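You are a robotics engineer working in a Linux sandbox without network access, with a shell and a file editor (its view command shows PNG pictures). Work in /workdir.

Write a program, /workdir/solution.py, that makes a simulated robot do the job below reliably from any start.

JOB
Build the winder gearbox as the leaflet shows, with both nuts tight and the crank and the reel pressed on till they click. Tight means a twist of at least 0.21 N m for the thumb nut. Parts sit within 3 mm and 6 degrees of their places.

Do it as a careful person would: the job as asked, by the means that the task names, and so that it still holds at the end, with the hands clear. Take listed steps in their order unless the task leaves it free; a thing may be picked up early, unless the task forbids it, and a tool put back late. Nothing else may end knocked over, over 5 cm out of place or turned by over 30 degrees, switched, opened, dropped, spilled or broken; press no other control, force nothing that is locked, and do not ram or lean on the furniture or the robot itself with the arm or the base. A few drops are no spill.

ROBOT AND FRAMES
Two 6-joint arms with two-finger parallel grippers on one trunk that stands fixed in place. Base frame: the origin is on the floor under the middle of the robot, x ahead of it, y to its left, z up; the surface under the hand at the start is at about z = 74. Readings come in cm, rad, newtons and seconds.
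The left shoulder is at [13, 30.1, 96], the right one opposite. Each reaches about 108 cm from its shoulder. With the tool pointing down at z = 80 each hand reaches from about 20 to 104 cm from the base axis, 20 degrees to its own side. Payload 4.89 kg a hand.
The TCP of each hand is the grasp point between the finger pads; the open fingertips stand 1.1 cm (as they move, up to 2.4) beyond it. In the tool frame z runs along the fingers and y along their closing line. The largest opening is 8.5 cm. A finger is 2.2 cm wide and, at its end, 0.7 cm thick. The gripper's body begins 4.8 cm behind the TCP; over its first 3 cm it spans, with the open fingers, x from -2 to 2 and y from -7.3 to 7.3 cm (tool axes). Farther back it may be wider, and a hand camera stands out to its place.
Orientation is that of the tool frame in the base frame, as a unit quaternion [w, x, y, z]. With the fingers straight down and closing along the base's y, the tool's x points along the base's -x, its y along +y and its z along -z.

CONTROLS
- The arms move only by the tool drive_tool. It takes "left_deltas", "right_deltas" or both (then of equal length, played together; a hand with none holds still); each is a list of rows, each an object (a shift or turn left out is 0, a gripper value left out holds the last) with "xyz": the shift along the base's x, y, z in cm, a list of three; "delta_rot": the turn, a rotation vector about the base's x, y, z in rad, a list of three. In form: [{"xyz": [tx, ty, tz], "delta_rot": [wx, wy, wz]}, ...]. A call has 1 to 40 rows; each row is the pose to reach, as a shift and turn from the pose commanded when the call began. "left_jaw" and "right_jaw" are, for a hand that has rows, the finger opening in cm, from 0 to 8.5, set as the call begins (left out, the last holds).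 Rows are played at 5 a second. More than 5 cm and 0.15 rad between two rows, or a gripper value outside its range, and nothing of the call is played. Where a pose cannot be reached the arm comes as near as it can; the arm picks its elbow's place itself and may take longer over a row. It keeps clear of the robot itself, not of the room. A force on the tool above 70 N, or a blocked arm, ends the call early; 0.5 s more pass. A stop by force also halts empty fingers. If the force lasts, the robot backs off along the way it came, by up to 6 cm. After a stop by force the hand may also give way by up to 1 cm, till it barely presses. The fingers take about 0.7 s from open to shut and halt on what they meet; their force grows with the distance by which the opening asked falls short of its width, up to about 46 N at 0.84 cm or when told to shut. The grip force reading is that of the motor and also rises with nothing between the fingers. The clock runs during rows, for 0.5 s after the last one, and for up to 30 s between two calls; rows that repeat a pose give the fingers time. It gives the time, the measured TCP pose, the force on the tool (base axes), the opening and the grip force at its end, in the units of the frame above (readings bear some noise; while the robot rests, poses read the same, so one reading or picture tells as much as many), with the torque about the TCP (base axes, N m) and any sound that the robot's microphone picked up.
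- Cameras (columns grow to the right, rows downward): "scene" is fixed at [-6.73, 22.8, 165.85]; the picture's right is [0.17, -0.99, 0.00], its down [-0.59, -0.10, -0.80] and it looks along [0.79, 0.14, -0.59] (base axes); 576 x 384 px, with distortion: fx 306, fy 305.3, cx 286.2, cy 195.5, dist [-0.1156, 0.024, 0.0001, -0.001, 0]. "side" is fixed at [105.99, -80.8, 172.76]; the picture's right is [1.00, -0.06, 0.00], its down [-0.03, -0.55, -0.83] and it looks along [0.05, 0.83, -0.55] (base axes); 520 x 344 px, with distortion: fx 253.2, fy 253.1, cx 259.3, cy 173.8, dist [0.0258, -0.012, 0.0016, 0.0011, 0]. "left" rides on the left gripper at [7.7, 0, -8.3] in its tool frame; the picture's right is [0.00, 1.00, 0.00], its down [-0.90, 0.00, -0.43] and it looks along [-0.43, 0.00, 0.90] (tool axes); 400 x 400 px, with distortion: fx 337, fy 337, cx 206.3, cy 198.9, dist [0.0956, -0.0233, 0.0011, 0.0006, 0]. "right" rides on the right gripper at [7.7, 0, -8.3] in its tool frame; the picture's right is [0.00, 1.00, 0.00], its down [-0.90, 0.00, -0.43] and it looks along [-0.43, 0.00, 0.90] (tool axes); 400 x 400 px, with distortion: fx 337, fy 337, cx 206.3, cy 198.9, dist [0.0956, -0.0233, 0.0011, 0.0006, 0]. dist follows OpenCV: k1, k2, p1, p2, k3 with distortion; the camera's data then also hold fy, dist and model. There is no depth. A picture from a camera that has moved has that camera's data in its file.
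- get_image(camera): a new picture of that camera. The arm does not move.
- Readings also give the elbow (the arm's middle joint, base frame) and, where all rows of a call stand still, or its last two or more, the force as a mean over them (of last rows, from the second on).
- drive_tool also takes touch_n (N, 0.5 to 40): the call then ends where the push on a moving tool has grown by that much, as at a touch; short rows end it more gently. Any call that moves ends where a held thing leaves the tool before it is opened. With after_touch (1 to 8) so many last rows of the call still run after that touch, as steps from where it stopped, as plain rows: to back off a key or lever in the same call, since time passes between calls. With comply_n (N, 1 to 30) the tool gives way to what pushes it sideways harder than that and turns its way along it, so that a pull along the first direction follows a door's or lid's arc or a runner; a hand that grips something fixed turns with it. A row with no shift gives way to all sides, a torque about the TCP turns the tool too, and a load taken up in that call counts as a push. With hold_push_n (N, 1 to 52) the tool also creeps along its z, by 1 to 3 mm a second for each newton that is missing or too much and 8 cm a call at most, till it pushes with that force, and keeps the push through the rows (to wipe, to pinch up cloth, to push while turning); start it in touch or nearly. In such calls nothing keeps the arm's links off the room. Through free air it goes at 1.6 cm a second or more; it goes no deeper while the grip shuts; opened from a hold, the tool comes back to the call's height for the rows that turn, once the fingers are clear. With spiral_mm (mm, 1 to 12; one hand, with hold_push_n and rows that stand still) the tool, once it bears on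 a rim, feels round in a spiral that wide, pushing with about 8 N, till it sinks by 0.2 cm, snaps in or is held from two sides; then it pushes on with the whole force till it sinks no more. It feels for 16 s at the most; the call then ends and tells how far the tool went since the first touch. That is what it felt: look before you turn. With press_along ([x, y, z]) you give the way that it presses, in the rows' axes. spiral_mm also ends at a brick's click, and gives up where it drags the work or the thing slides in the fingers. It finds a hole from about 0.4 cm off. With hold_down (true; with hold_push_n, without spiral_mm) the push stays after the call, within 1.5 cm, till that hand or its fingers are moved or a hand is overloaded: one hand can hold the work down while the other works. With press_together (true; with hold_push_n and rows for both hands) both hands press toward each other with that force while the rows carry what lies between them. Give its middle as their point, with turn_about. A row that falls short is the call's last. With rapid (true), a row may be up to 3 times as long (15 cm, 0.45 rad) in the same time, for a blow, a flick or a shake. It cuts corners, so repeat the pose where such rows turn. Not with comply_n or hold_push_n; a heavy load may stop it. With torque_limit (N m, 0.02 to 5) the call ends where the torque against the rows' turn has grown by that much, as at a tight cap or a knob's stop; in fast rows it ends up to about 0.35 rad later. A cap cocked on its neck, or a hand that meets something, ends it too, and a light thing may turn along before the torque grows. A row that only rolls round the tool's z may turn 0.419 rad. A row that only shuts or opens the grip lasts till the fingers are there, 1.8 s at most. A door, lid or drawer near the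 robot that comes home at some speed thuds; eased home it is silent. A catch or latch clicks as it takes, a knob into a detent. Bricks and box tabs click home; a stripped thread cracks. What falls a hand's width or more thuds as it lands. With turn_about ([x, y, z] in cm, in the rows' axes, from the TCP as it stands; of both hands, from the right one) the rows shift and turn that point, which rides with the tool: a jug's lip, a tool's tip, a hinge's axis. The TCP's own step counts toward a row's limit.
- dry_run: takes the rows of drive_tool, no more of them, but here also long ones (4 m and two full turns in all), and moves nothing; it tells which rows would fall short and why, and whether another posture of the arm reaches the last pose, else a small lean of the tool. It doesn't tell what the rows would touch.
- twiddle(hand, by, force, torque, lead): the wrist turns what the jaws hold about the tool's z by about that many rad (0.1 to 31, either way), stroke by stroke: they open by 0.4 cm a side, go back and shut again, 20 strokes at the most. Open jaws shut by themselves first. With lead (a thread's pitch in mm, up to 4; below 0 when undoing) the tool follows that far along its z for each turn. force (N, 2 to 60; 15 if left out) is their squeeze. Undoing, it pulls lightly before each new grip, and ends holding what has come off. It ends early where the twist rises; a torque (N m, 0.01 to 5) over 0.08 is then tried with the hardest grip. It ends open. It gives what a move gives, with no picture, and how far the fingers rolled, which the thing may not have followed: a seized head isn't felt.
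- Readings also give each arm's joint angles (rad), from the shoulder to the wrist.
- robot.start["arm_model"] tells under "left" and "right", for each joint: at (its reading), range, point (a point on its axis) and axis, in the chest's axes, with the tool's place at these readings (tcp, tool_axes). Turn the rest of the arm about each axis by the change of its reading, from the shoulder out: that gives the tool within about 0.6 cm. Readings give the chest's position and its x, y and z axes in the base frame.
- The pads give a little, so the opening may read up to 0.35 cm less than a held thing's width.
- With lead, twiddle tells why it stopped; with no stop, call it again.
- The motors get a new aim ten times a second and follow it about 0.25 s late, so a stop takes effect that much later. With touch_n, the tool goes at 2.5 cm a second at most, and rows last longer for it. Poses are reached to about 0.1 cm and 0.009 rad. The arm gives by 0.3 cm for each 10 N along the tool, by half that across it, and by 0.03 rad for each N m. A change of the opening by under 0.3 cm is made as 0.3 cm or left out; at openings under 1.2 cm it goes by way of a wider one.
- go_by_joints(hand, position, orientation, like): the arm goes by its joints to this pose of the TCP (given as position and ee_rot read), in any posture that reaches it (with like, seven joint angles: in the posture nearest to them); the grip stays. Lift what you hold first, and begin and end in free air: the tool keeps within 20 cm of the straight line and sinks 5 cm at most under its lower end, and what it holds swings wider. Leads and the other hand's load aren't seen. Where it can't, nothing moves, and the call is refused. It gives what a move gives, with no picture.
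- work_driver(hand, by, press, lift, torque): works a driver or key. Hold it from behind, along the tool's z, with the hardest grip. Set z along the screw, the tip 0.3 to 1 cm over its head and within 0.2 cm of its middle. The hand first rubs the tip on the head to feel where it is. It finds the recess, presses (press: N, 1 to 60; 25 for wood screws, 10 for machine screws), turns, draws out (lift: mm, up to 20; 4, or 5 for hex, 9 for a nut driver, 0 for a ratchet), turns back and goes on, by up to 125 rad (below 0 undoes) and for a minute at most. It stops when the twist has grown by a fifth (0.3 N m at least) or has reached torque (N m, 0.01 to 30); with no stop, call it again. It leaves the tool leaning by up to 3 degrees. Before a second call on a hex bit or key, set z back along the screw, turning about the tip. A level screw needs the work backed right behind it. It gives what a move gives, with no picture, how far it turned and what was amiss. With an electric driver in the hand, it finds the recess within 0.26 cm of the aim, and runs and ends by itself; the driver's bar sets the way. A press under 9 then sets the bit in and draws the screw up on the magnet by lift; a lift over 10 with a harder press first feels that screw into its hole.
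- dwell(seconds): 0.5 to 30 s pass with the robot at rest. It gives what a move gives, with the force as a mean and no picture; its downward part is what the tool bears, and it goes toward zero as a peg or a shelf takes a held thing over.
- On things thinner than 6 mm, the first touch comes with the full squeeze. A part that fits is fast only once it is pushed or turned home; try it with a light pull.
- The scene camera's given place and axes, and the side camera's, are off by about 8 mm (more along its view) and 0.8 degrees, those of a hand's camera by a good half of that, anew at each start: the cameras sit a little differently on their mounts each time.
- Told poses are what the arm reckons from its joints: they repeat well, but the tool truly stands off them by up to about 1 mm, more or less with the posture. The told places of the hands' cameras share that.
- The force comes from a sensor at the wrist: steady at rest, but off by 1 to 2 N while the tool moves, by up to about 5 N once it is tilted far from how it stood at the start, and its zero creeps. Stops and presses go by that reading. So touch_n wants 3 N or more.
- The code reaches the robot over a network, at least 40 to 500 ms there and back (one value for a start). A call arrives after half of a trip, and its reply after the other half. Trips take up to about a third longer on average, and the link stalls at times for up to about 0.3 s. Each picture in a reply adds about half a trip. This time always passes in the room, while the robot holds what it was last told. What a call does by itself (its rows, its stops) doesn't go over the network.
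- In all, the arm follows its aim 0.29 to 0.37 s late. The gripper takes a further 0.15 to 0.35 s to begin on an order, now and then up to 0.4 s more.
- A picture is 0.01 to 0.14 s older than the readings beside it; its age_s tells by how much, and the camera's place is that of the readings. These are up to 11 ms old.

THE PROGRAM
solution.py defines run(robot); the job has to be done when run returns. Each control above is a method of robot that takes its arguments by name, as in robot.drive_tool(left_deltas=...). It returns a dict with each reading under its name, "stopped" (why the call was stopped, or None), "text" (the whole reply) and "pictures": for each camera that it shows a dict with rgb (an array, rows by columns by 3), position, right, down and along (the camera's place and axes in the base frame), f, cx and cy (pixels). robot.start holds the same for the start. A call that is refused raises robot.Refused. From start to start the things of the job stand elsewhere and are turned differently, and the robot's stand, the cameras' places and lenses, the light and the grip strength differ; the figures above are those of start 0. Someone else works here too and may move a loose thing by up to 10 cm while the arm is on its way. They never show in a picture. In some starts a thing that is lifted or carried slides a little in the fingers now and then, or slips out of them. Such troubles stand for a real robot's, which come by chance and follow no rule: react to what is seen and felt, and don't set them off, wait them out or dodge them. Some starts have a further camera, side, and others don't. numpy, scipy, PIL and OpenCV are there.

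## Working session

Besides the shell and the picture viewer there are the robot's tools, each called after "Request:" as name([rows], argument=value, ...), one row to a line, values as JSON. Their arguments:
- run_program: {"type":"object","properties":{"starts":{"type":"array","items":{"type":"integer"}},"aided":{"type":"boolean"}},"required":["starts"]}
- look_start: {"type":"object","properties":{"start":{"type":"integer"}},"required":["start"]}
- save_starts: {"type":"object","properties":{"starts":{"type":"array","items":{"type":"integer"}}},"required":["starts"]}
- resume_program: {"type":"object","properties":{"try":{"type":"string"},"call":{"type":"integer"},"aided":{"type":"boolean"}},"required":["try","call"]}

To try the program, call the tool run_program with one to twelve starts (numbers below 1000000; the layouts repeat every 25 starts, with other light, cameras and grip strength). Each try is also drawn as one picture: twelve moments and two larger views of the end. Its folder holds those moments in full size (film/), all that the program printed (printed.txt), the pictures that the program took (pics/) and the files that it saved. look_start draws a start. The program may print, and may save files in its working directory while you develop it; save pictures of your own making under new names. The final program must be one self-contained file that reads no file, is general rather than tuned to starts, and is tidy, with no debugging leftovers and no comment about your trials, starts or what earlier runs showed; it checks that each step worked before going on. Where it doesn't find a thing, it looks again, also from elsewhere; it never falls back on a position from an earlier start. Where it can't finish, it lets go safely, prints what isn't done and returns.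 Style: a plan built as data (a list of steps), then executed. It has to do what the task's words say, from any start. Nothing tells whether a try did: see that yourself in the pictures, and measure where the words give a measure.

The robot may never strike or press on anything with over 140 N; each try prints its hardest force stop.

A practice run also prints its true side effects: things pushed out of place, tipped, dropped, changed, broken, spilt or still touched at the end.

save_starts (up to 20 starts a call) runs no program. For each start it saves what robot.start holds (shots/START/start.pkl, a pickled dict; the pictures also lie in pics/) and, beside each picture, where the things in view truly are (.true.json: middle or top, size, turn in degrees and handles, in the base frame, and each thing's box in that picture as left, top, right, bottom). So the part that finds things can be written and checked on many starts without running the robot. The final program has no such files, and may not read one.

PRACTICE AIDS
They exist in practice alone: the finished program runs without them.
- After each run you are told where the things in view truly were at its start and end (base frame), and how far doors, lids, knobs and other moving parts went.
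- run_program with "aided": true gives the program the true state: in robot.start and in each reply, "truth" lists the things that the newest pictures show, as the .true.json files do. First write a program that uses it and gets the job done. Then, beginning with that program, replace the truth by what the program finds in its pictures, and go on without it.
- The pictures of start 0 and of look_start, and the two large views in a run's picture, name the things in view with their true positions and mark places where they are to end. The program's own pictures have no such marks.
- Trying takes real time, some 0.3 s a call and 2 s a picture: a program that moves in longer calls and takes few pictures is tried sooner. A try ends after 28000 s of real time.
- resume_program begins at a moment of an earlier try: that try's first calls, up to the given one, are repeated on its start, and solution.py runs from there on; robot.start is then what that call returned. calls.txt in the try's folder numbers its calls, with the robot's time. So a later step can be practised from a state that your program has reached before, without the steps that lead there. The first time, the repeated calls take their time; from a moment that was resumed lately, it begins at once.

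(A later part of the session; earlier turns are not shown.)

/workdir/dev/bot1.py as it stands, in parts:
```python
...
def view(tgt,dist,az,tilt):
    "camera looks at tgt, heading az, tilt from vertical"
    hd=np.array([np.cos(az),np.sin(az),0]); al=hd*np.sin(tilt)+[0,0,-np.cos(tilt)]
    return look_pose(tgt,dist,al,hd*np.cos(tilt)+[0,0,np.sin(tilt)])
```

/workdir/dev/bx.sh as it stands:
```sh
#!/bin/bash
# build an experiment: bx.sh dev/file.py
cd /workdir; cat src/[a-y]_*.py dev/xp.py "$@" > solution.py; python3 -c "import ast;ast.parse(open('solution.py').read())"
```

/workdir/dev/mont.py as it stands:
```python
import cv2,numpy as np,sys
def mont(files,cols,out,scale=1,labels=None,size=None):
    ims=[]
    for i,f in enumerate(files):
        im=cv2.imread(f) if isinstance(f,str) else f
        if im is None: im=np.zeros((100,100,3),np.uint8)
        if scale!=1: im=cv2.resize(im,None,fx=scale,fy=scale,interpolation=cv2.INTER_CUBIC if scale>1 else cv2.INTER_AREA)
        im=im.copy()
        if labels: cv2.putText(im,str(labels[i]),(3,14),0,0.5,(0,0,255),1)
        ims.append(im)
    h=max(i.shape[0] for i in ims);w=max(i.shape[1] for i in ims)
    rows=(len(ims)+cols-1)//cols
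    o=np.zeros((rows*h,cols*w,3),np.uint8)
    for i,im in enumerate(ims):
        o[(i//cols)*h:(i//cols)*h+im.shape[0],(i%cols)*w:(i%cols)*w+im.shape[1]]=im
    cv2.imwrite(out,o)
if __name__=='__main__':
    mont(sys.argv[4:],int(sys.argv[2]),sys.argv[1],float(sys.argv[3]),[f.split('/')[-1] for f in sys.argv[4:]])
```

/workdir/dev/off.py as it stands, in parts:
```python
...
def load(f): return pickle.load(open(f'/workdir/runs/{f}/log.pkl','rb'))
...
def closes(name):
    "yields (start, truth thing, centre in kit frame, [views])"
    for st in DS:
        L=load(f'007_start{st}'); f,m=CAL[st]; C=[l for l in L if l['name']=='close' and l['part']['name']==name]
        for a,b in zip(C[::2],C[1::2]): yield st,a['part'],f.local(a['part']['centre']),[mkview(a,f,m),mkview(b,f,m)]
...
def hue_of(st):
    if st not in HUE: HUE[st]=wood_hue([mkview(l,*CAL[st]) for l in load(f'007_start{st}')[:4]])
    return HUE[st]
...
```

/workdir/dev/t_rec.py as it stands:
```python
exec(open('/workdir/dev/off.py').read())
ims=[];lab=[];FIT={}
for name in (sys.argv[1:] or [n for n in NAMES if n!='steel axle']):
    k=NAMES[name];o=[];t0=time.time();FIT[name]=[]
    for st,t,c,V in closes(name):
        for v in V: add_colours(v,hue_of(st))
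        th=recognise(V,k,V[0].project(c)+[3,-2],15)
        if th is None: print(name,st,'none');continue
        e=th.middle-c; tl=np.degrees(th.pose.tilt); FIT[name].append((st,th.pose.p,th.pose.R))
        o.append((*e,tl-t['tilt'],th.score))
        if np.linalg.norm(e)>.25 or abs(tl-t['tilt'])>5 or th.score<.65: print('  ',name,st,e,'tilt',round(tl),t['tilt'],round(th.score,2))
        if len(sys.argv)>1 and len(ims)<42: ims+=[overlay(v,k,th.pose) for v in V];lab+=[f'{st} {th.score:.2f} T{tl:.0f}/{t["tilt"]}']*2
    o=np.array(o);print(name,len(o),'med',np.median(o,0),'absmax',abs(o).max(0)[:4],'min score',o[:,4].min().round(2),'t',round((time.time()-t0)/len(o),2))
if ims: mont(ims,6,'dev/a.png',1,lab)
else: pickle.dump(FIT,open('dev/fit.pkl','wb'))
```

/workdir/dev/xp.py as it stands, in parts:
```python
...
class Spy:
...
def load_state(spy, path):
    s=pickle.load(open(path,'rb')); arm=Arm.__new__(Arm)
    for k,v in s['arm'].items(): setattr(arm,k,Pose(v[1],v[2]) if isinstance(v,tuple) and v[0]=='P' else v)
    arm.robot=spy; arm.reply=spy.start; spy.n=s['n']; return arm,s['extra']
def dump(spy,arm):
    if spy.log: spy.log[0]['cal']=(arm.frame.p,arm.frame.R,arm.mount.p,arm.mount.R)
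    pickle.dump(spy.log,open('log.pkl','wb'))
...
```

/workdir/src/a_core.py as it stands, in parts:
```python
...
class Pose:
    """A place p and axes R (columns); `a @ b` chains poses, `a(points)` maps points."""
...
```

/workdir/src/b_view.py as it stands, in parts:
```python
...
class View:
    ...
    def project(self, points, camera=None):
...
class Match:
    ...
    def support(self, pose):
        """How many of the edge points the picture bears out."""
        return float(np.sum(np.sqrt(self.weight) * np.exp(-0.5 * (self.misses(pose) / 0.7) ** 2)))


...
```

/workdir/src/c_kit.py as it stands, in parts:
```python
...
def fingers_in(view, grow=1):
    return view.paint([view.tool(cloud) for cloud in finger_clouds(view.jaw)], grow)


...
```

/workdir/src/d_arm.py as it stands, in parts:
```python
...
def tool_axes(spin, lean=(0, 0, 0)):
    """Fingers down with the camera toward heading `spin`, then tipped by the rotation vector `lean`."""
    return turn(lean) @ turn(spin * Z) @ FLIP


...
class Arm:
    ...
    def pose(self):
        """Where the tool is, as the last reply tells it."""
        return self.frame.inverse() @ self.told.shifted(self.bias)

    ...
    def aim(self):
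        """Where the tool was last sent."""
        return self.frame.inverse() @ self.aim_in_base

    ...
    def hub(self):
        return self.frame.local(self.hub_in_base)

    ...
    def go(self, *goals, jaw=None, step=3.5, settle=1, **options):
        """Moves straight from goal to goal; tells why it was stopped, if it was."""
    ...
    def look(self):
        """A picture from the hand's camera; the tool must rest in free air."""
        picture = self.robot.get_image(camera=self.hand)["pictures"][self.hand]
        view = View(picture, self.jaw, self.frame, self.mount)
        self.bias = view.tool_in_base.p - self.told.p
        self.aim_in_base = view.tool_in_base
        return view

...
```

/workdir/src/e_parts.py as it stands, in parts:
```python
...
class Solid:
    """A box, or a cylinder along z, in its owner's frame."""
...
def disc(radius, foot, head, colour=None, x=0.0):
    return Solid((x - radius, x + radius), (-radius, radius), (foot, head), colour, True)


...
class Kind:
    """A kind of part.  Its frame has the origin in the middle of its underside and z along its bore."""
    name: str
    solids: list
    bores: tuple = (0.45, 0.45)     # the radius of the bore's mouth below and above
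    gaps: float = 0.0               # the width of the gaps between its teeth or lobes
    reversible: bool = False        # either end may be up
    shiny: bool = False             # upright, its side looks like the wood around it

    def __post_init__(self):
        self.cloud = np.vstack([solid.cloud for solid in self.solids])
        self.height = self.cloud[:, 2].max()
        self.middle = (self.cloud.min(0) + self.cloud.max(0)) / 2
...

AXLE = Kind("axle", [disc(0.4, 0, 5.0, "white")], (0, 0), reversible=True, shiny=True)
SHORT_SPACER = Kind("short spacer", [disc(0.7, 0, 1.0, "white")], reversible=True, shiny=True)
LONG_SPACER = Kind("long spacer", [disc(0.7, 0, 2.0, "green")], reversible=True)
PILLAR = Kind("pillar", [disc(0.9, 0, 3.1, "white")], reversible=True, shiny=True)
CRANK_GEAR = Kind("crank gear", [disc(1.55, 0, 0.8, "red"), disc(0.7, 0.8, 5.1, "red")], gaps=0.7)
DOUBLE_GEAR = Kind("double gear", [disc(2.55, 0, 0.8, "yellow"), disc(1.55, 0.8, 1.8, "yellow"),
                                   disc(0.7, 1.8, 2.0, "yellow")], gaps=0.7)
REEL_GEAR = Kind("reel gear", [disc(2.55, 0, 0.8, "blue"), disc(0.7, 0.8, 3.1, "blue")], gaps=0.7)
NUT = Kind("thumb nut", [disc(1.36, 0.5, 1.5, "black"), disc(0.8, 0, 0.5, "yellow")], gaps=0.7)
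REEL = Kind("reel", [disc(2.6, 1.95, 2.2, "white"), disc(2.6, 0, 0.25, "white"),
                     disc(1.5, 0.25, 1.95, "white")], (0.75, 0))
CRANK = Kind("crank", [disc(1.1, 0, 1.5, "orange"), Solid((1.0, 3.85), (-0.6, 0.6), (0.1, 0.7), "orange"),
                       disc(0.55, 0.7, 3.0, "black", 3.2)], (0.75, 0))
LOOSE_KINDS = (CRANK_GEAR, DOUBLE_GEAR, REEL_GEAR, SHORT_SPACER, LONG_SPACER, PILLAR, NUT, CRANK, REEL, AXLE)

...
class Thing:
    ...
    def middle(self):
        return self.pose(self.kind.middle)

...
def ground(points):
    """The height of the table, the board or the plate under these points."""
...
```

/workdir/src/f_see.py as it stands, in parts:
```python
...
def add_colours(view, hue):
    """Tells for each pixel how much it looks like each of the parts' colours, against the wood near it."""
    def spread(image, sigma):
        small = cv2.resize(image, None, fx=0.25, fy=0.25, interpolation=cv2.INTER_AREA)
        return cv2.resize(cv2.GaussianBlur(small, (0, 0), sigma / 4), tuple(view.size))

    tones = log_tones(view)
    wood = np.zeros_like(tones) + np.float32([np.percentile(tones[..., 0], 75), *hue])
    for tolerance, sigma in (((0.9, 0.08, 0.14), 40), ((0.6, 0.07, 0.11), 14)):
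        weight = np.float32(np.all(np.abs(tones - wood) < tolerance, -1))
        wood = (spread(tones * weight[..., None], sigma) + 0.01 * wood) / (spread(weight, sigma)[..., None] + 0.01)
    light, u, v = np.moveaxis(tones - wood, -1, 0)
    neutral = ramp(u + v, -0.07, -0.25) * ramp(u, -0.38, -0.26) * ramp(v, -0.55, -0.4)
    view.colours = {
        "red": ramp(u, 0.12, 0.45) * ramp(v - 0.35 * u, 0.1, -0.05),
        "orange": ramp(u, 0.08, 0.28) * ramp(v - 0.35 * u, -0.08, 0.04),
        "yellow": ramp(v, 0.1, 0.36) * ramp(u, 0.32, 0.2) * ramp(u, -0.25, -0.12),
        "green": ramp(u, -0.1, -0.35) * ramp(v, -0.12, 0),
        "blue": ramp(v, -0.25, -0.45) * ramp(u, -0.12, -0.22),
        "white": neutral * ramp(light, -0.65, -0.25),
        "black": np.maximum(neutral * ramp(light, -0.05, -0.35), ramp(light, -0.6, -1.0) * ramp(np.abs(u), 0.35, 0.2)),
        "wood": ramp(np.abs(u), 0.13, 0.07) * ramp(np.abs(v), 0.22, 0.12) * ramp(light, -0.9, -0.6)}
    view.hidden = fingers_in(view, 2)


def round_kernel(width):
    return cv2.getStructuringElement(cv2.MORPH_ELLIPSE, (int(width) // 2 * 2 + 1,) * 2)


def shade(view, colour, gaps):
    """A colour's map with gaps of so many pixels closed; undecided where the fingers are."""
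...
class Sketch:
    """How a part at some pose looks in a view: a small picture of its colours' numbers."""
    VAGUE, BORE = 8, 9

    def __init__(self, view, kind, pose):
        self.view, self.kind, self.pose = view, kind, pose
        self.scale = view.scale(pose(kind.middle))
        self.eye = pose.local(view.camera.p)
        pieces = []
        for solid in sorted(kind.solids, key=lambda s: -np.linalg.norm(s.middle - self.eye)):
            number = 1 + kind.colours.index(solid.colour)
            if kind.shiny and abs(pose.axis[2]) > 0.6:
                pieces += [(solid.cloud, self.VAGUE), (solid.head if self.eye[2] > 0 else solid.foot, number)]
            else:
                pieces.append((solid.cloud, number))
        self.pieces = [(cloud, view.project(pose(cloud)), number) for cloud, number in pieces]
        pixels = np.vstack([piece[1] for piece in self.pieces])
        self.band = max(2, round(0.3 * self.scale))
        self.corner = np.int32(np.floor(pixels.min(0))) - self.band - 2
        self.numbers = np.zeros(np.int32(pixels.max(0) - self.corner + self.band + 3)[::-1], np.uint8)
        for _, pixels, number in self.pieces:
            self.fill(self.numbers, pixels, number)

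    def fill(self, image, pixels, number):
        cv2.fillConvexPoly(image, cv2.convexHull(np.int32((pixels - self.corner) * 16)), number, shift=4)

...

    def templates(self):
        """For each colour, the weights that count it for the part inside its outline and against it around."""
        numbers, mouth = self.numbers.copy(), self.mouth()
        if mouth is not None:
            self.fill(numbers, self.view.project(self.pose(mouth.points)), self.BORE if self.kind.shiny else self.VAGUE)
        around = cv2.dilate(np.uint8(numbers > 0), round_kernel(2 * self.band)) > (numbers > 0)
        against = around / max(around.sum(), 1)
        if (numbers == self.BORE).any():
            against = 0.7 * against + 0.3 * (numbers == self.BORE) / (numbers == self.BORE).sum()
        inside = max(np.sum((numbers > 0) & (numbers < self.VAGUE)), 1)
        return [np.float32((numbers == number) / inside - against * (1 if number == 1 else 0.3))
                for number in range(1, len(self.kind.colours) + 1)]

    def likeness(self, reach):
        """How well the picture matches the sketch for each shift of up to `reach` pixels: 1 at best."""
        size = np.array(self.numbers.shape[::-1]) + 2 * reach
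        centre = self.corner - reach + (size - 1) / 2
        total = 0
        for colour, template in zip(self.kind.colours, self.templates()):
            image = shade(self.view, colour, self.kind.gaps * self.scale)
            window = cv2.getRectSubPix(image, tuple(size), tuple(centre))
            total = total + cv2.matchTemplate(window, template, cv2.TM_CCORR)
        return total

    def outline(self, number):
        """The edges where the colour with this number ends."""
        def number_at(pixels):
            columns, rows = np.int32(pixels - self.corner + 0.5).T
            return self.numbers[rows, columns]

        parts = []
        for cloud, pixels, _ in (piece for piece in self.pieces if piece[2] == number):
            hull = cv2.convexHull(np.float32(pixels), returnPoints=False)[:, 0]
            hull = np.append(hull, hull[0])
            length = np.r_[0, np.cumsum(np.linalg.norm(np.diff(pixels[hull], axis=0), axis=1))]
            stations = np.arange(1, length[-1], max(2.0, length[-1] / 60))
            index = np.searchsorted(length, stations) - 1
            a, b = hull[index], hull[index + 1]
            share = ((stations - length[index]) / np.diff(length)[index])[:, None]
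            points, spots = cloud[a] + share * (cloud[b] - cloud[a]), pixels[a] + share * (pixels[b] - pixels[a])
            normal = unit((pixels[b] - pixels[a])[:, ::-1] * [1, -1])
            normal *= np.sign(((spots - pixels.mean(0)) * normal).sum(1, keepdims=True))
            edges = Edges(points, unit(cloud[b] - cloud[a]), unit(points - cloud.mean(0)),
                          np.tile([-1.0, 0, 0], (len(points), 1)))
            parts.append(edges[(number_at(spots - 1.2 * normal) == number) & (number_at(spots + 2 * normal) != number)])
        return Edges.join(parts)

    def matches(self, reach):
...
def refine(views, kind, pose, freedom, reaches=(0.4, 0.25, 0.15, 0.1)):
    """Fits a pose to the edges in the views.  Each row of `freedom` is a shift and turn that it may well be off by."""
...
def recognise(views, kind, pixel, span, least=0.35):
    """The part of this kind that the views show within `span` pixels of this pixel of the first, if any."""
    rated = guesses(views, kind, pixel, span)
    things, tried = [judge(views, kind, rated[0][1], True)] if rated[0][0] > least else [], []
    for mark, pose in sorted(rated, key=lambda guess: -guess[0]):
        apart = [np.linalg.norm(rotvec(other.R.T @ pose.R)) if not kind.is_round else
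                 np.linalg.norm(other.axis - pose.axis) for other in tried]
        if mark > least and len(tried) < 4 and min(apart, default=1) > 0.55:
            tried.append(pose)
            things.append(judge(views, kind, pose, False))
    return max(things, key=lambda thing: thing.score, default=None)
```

View /workdir/dev/a.png

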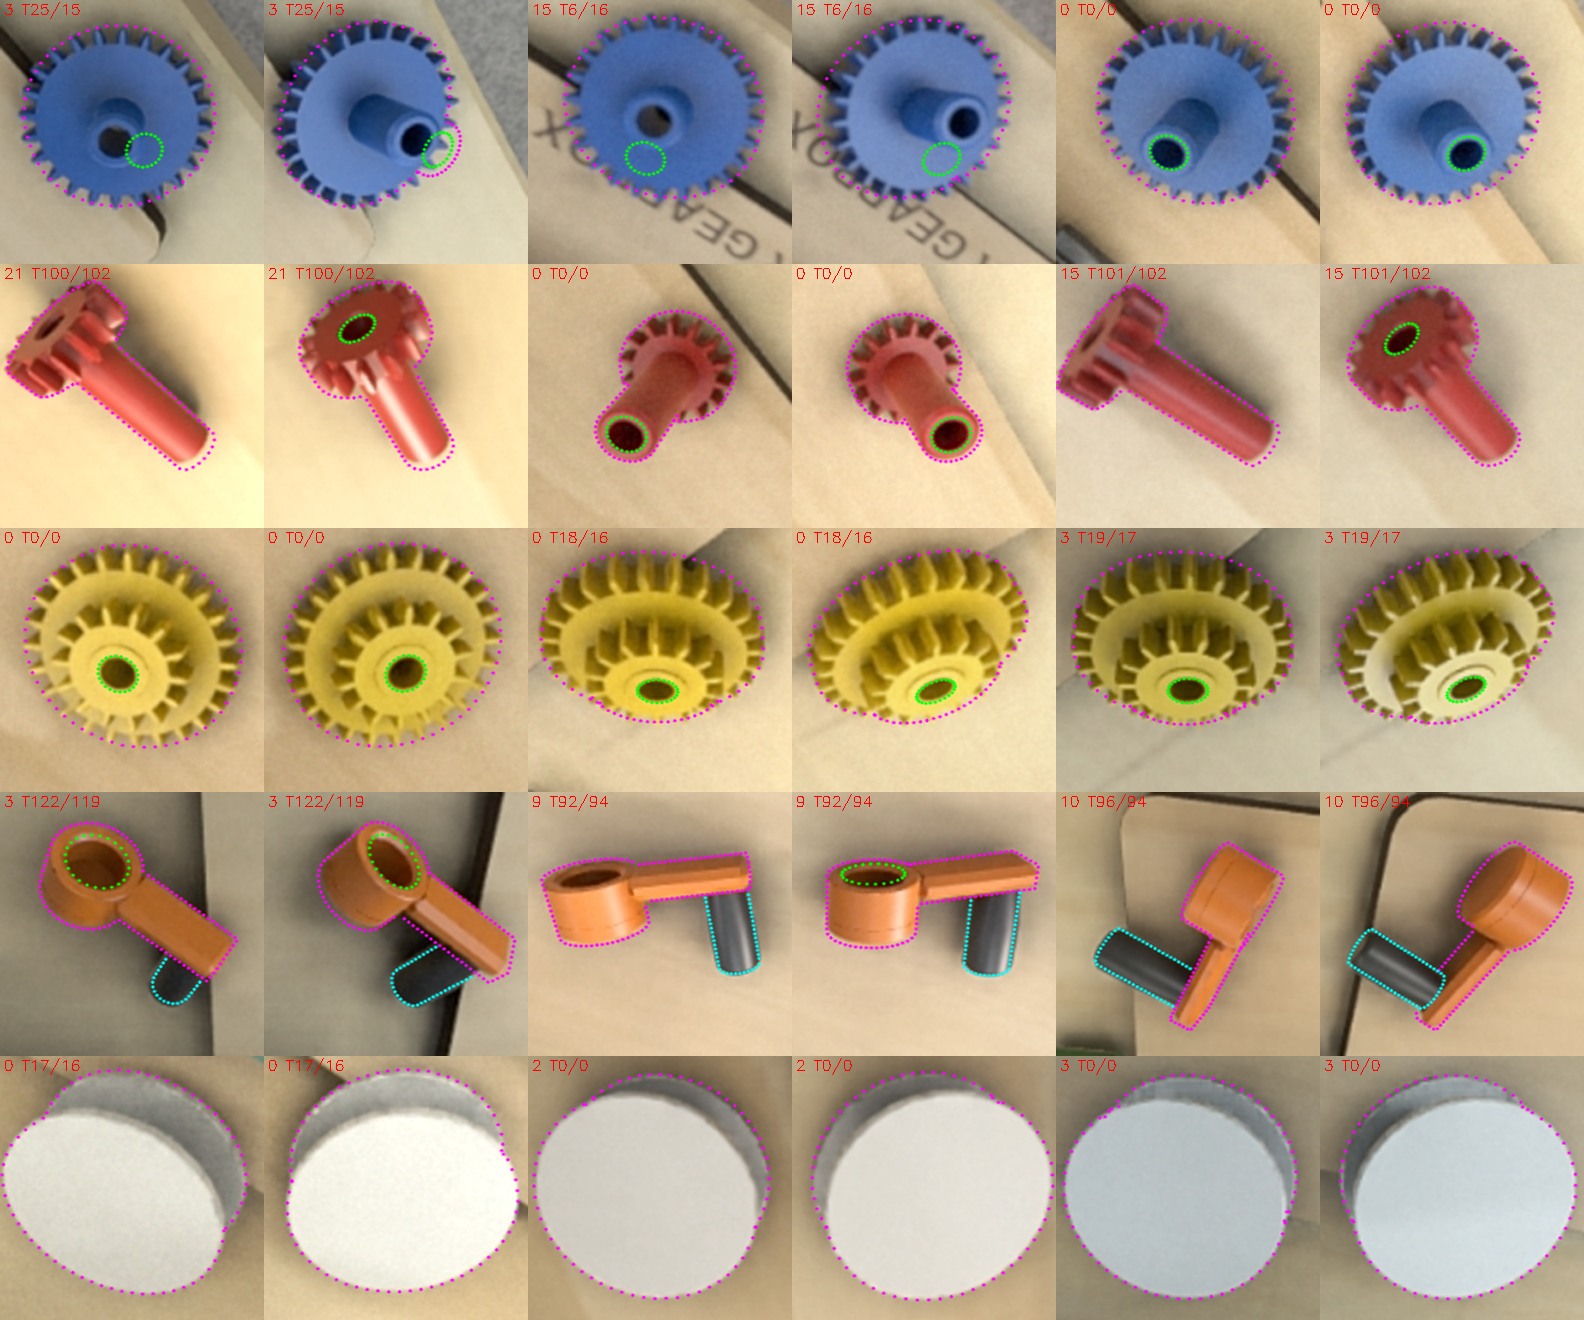

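```bash
cd /workdir; python3 - <<'E'
s=open('src/f_see.py').read()
a=s.index('    def templates(self):'); b=s.index('    def outline(self, number):')
s=s[:a]+'''    def likeness(self, reach):
        """How well the picture matches the sketch for each shift of up to `reach` pixels: 1 at best."""
        def compare(image, inside, around):
            size = np.array(self.numbers.shape[::-1]) + 2 * reach
            window = cv2.getRectSubPix(image, tuple(size), tuple(self.corner - reach + (size - 1) / 2))
            return cv2.matchTemplate(window, np.float32(inside - around / max(around.sum(), 1)), cv2.TM_CCORR)

        def beside(mask, width):
            return cv2.dilate(np.uint8(mask), round_kernel(2 * width)) > mask

        bore, mouth = np.zeros_like(self.numbers), self.mouth()
        if mouth is not None:
            self.fill(bore, self.view.project(self.pose(mouth.points)), 1)
        numbers, around = np.where(bore, self.VAGUE, self.numbers), beside(self.numbers > 0, self.band)
        area = max(np.sum((numbers > 0) & (numbers < self.VAGUE)), 1)
        total = sum(compare(shade(self.view, colour, self.kind.gaps * self.scale), (numbers == number) / area,
                            around if number == 1 else 0 * around)
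                    for number, colour in enumerate(self.kind.colours, 1))
        if mouth is None:
            return total
        darker = -compare(self.view.light, bore / bore.sum(), beside(bore > 0, 0.7 * self.band))
        return 0.75 * total + 0.25 * np.minimum(darker / 0.55, 0.9)

'''+s[b:]
s=s.replace("    VAGUE, BORE = 8, 9","    VAGUE = 9").replace("key=lambda s: -np.linalg.norm(s.middle - self.eye))","key=lambda s: s.half[2] - abs(s.middle[2] - self.eye[2]))")
s=s.replace("    view.hidden = fingers_in(view, 2)","    view.light, view.hidden = light.copy(), fingers_in(view, 2)")
s=s.replace("len(tried) < 4 and min(apart, default=1) > 0.55","len(tried) < 5 and min(apart, default=1) > 0.3")
open('src/f_see.py','w').write(s)
E
python3 dev/t_rec.py
```

```text
   crank gear 21 [-0.204 -0.14  -0.075] tilt 100 102 0.81
crank gear 8 med [-0.016 -0.017  0.027  0.     0.773] absmax [0.204 0.14  0.111 1.869] min score 0.74 t 0.47
double gear 16 med [-0.015  0.014 -0.003  0.     0.815] absmax [0.086 0.134 0.137 2.409] min score 0.78 t 0.53
   reel gear 3 [ 0.077  0.152 -0.203] tilt 16 15 0.71
   reel gear 10 [ 0.05   0.166 -0.191] tilt 17 15 0.71
reel gear 8 med [0.03  0.032 0.005 0.    0.712] absmax [0.077 0.166 0.203 1.545] min score 0.69 t 0.5
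short spacer 16 med [-0.007 -0.005  0.019  0.     0.868] absmax [0.125 0.086 0.075 0.446] min score 0.79 t 0.27
   long spacer 0 [-0.08  -0.035 -0.026] tilt 5 0 0.76
long spacer 8 med [-0.033  0.032  0.025  0.     0.813] absmax [0.106 0.065 0.076 5.272] min score 0.76 t 0.27
   metal pillar 3 [ 0.051 -0.067  0.001] tilt 90 90 0.61
   metal pillar 21 [-0.09  -0.081 -0.01 ] tilt 89 90 0.65
metal pillar 16 med [-0.014 -0.025  0.048  0.     0.908] absmax [0.09  0.102 0.107 2.599] min score 0.61 t 0.29
   thumb nut 2 [ 0.081 -0.05  -0.034] tilt 63 55 0.66
   thumb nut 10 [-0.002  0.051 -0.119] tilt 62 57 0.69
   thumb nut 18 [-0.14  -0.058  0.212] tilt 86 90 0.66
   thumb nut 21 [-0.075 -0.048 -0.178] tilt 13 17 0.62
thumb nut 16 med [ 0.001 -0.001  0.039  0.     0.701] absmax [0.14  0.068 0.212 8.314] min score 0.62 t 0.51
crank 8 med [ 0.032 -0.045  0.005  1.876  0.783] absmax [0.164 0.097 0.075 3.144] min score 0.76 t 1.95
take-up reel 8 med [-0.001  0.007  0.008  0.     0.929] absmax [0.129 0.069 0.092 1.129] min score 0.92 t 0.44
```

```bash
cd /workdir; cat > dev/tune.py <<'E'
exec(open('/workdir/dev/off.py').read())
FIT=pickle.load(open('dev/fit.pkl','rb'))
M={'reel gear':(lambda p:Kind('',[disc(p[0],p[4],p[1],'blue'),disc(p[2],p[1],3.1,'blue')],(.45,p[3]),gaps=.7),[2.55,.8,.7,.45,0]),
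'double gear':(lambda p:Kind('',[disc(p[0],0,p[1],'yellow'),disc(p[2],p[1],p[4],'yellow'),disc(.7,p[4],2,'yellow')],(.45,p[3]),gaps=.7),[2.55,.8,1.55,.45,1.8]),
'crank gear':(lambda p:Kind('',[disc(p[0],0,p[1],'red'),disc(p[2],p[1],p[4],'red')],(.45,p[3]),gaps=.7),[1.55,.8,.7,.45,5.1]),
'thumb nut':(lambda p:Kind('',[disc(p[0],p[1],p[4],'black'),disc(p[2],0,p[1],'yellow')],(.45,p[3]),gaps=.7),[1.36,.5,.8,.45,1.5]),
'long spacer':(lambda p:Kind('',[disc(p[0],0,p[2],'green')],(p[1],p[1]),reversible=True),[.7,.45,2]),
'short spacer':(lambda p:Kind('',[disc(p[0],0,1,'white')],(p[1],p[1]),reversible=True,shiny=True),[.7,.45]),
'metal pillar':(lambda p:Kind('',[disc(p[0],0,3.1,'white')],(p[1],p[1]),reversible=True,shiny=True),[.9,.45]),
'crank':(lambda p:Kind('',[disc(p[0],0,p[1],'orange'),Solid((1,p[2]),(-p[3],p[3]),(p[4],p[5]),'orange'),disc(p[6],p[5],p[7],'black',p[8])],(p[9],0)),[1.1,1.5,3.85,.6,.1,.7,.55,3,3.2,.75])}
for name,(mk,p) in M.items():
    C=list(closes(name));p=np.array(p,float);F=FIT[name]
    for st,t,c,V in C:
        for v in V: add_colours(v,hue_of(st))
    def ev(p):
        k=mk(p);s=[]
        for (st,t,c,V),(_,pp,R) in zip(C,F):
            up=t['tilt']<2;P=Pose(pp,R)
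            if up: P=Pose([*pp[:2],ground(pp)])
            P=refine(V,k,P,UPRIGHT if up else ANYHOW,(.15,.1));m=[x for v in V for x in Sketch(v,k,P).matches(1.5)]
            s.append(sum(x.support(P) for x in m)/sum(x.count for x in m))
        return np.mean(s)
    b=b0=ev(p)
    for d in(.08,.04,.04):
        for i in range(len(p)):
            for sg in(1,-1):
                q=p.copy();q[i]+=sg*d;e=ev(q)
                if e>b+.002:b,p=e,q;break
    print(name,p,round(b0,2),round(b,2),flush=True)
E
python3 dev/tune.py
```

```text
reel gear [2.43 0.68 0.58 0.41 0.08] 0.27 0.59
double gear [2.51 0.8  1.55 0.41 1.76] 0.49 0.63
crank gear [1.47 0.8  0.7  0.41 5.02] 0.48 0.61
thumb nut [1.32 0.58 0.8  0.45 1.46] 0.49 0.58
long spacer [0.66 0.45 2.  ] 0.68 0.68
short spacer [0.74 0.41] 0.64 0.85
metal pillar [0.94 0.45] 0.7 0.73
crank [1.1  1.38 3.77 0.68 0.06 0.66 0.55 2.92 3.2  0.83] 0.59 0.71
```

```bash
cd /workdir; python3 - <<'E'
s=open('src/e_parts.py').read()
a=s.index('AXLE = Kind'); b=s.index('LOOSE_KINDS')
s=s[:a]+'''AXLE = Kind("axle", [disc(0.4, 0, 5.0, "white")], (0, 0), reversible=True, shiny=True)
SHORT_SPACER = Kind("short spacer", [disc(0.72, 0, 1.0, "white")], reversible=True, shiny=True)
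LONG_SPACER = Kind("long spacer", [disc(0.68, 0, 2.0, "green")], reversible=True)
PILLAR = Kind("pillar", [disc(0.92, 0, 3.1, "white")], reversible=True, shiny=True)
CRANK_GEAR = Kind("crank gear", [disc(1.5, 0, 0.8, "red"), disc(0.7, 0.8, 5.05, "red")], gaps=0.7)
DOUBLE_GEAR = Kind("double gear", [disc(2.5, 0, 0.8, "yellow"), disc(1.55, 0.8, 1.8, "yellow"),
                                   disc(0.7, 1.8, 2.0, "yellow")], gaps=0.7)
REEL_GEAR = Kind("reel gear", [disc(2.45, 0, 0.7, "blue"), disc(0.65, 0.7, 3.1, "blue")], gaps=0.7)
NUT = Kind("thumb nut", [disc(1.33, 0.55, 1.5, "black"), disc(0.8, 0, 0.55, "yellow")], gaps=0.7)
REEL = Kind("reel", [disc(2.6, 1.95, 2.2, "white"), disc(2.6, 0, 0.25, "white"),
                     disc(1.5, 0.25, 1.95, "white")], (0.8, 0))
CRANK = Kind("crank", [disc(1.1, 0, 1.4, "orange"), Solid((1.0, 3.8), (-0.65, 0.65), (0.05, 0.65), "orange"),
                       disc(0.55, 0.65, 2.95, "black", 3.2)], (0.8, 0))
'''+s[b:]
s=s.replace('bores: tuple = (0.45, 0.45) ','bores: tuple = (0.42, 0.42) ')
open('src/e_parts.py','w').write(s)
E
cat > dev/m5.py <<'E'
def run(robot):
    spy=Spy(robot); arm,_=load_state(spy,'/workdir/runs/012_start0/state_nut1.pkl'); arm.look()
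    try:
        arm.go(Pose([-11,0,20],tool_axes(0)),Pose([-24,0,20],tool_axes(0)),jaw=1.4)
        # tool points toward +y (body over the table front) ; pitch>0: camera below
        for kind,ang in [('p',0),('p',35),('p',45),('p',55),('p',65),('p',-45),('p',-55),('p',-65),('p',-75),('r',20),('r',40),('r',55)]:
            a=np.radians(abs(ang)); spin={'p':-np.pi/2 if ang>0 else np.pi/2,'r':0}[kind]
            R=tool_axes(spin,a*X); p=np.array([-22.,7,11])
            arm.go(Pose(p+[0,-4,9],arm.aim.R),Pose(p+[0,-4,9],R),Pose(p,R))
            s=arm.go(Pose(p-11*Z,R),step=.4,touch_n=4); T=arm.pose
            print(kind,ang,'tcp z',T.p[2].round(2),'tip corner z',round(min(T([x,y,2.45])[2] for x in(-1.1,1.1) for y in(-1.4,1.4)),2),(s or '')[:40],np.array(arm.reply[arm.hand+'_torque']))
            arm.go(Pose(p,R))
    finally: dump(spy,arm)
E
dev/bx.sh dev/m5.py
```

```text
(no output)
```

Request:
resume_program(try="012_start0", call=260, aided=true)

```text
start 0: the program ran to its end; ended at 747 s after 40 calls; force stops 0; side effects: none; picture: runs/013_start0/film.png
truly, at the start (base frame, cm): crank gear middle [81.2, 56.6, 77.5], turned 162.0 degrees; short spacer middle [57.5, 10.5, 75.5], turned -35.0 degrees; long spacer middle [64.8, 16.8, 76.0], turned 104.0 degrees; double gear middle [87.9, 47.6, 76.0], turned -70.0 degrees; double gear middle [100.2, 58.7, 75.7], turned -79.0 degrees; reel gear middle [73.3, 51.1, 76.5], turned -157.0 degrees; short spacer middle [55.2, 8.6, 75.5], turned -20.0 degrees; metal pillar middle [60.7, 15.7, 76.5], turned -59.0 degrees; metal pillar middle [54.2, 4.9, 75.5], turned 18.0 degrees; acrylic cover middle [81.0, 27.9, 76.5], turned -135.0 degrees; thumb nut middle [52.9, 32.2, 75.2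], turned 38.0 degrees; thumb nut middle [54.5, 20.6, 75.7], turned 120.0 degrees; crank middle [45.3, 22.0, 75.9], turned 105.0 degrees; take-up reel middle [89.2, 25.8, 75.8], turned 49.0 degrees; address label middle [52.5, -3.7, 81.5], turned -135.0 degrees; label feeder middle [55.9, -7.1, 77.7], turned -135.0 degrees
truly, at the end (base frame, cm): steel axle middle [73.8, 37.8, 78.3], turned -135.0 degrees; steel axle middle [76.5, 40.5, 78.3], turned -135.0 degrees; crank gear middle [76.5, 40.5, 79.5], turned 164.0 degrees; double gear middle [73.8, 37.8, 78.0], turned -71.0 degrees; acrylic cover middle [72.5, 36.4, 80.4], turned -135.0 degrees; thumb nut middle [52.9, 32.2, 75.2], turned 37.0 degrees; thumb nut middle [80.4, 44.4, 81.4], turned 113.0 degrees; crank middle [45.2, 22.0, 75.9], turned 106.0 degrees; take-up reel middle [89.2, 25.7, 75.8], turned 50.0 degrees; dice pack middle [110.3, 55.2, 74.9], turned -131.0 degrees; gearbox kit board middle [75.3, 33.6, 75.1], turned -135.0 degrees; gearbox base middle [72.5, 36.4, 78.6], turned -135.0 degrees; badge tin middle [116.0, 49.5, 74.8], turned -145.0 degrees; gearbox leaflet middle [106.3, 15.1, 87.3], turned -131.0 degrees; motor lead middle [114.1, 80.0, 74.3]; address label middle [52.5, -3.7, 81.5], turned -135.0 degrees
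p 0 tcp z 2.42 tip corner z -0.03 stopped in row 24 (left hand): the force [-0.06  0.03  0.03]
p 35 tcp z 2.65 tip corner z 0.01 stopped in row 24 (left hand): the force [-0.2  -0.17 -0.03]
p 45 tcp z 2.52 tip corner z 0.01 stopped in row 24 (left hand): the force [-0.34 -0.28 -0.08]
p 55 tcp z 2.31 tip corner z 0.0 stopped in row 25 (left hand): the force [-0.4  -0.37 -0.1 ]
p 65 tcp z 4.39 tip corner z 2.35 stopped in row 19 (left hand): the force [-0.56 -0.56 -0.13]
p -45 tcp z 2.5 tip corner z -0.02 stopped in row 24 (left hand): the force [-0.31 -0.3  -0.06]
p -55 tcp z 2.32 tip corner z 0.01 stopped in row 25 (left hand): the force [-0.41 -0.37 -0.13]
p -65 tcp z 2.05 tip corner z 0.02 stopped in row 25 (left hand): the force [-0.53 -0.46 -0.2 ]
p -75 tcp z 2.92 tip corner z 1.21 stopped in row 23 (left hand): the force [-0.54 -0.49 -0.18]
r 20 tcp z 2.72 tip corner z -0.07 stopped in row 24 (left hand): the force [-0.1  -0.02 -0.04]
r 40 tcp z 2.69 tip corner z -0.09 stopped in row 23 (left hand): the force [-0.27 -0.25 -0.06]
r 55 tcp z 2.59 tip corner z 0.04 stopped in row 24 (left hand): the force [-0.41 -0.36 -0.11]
```

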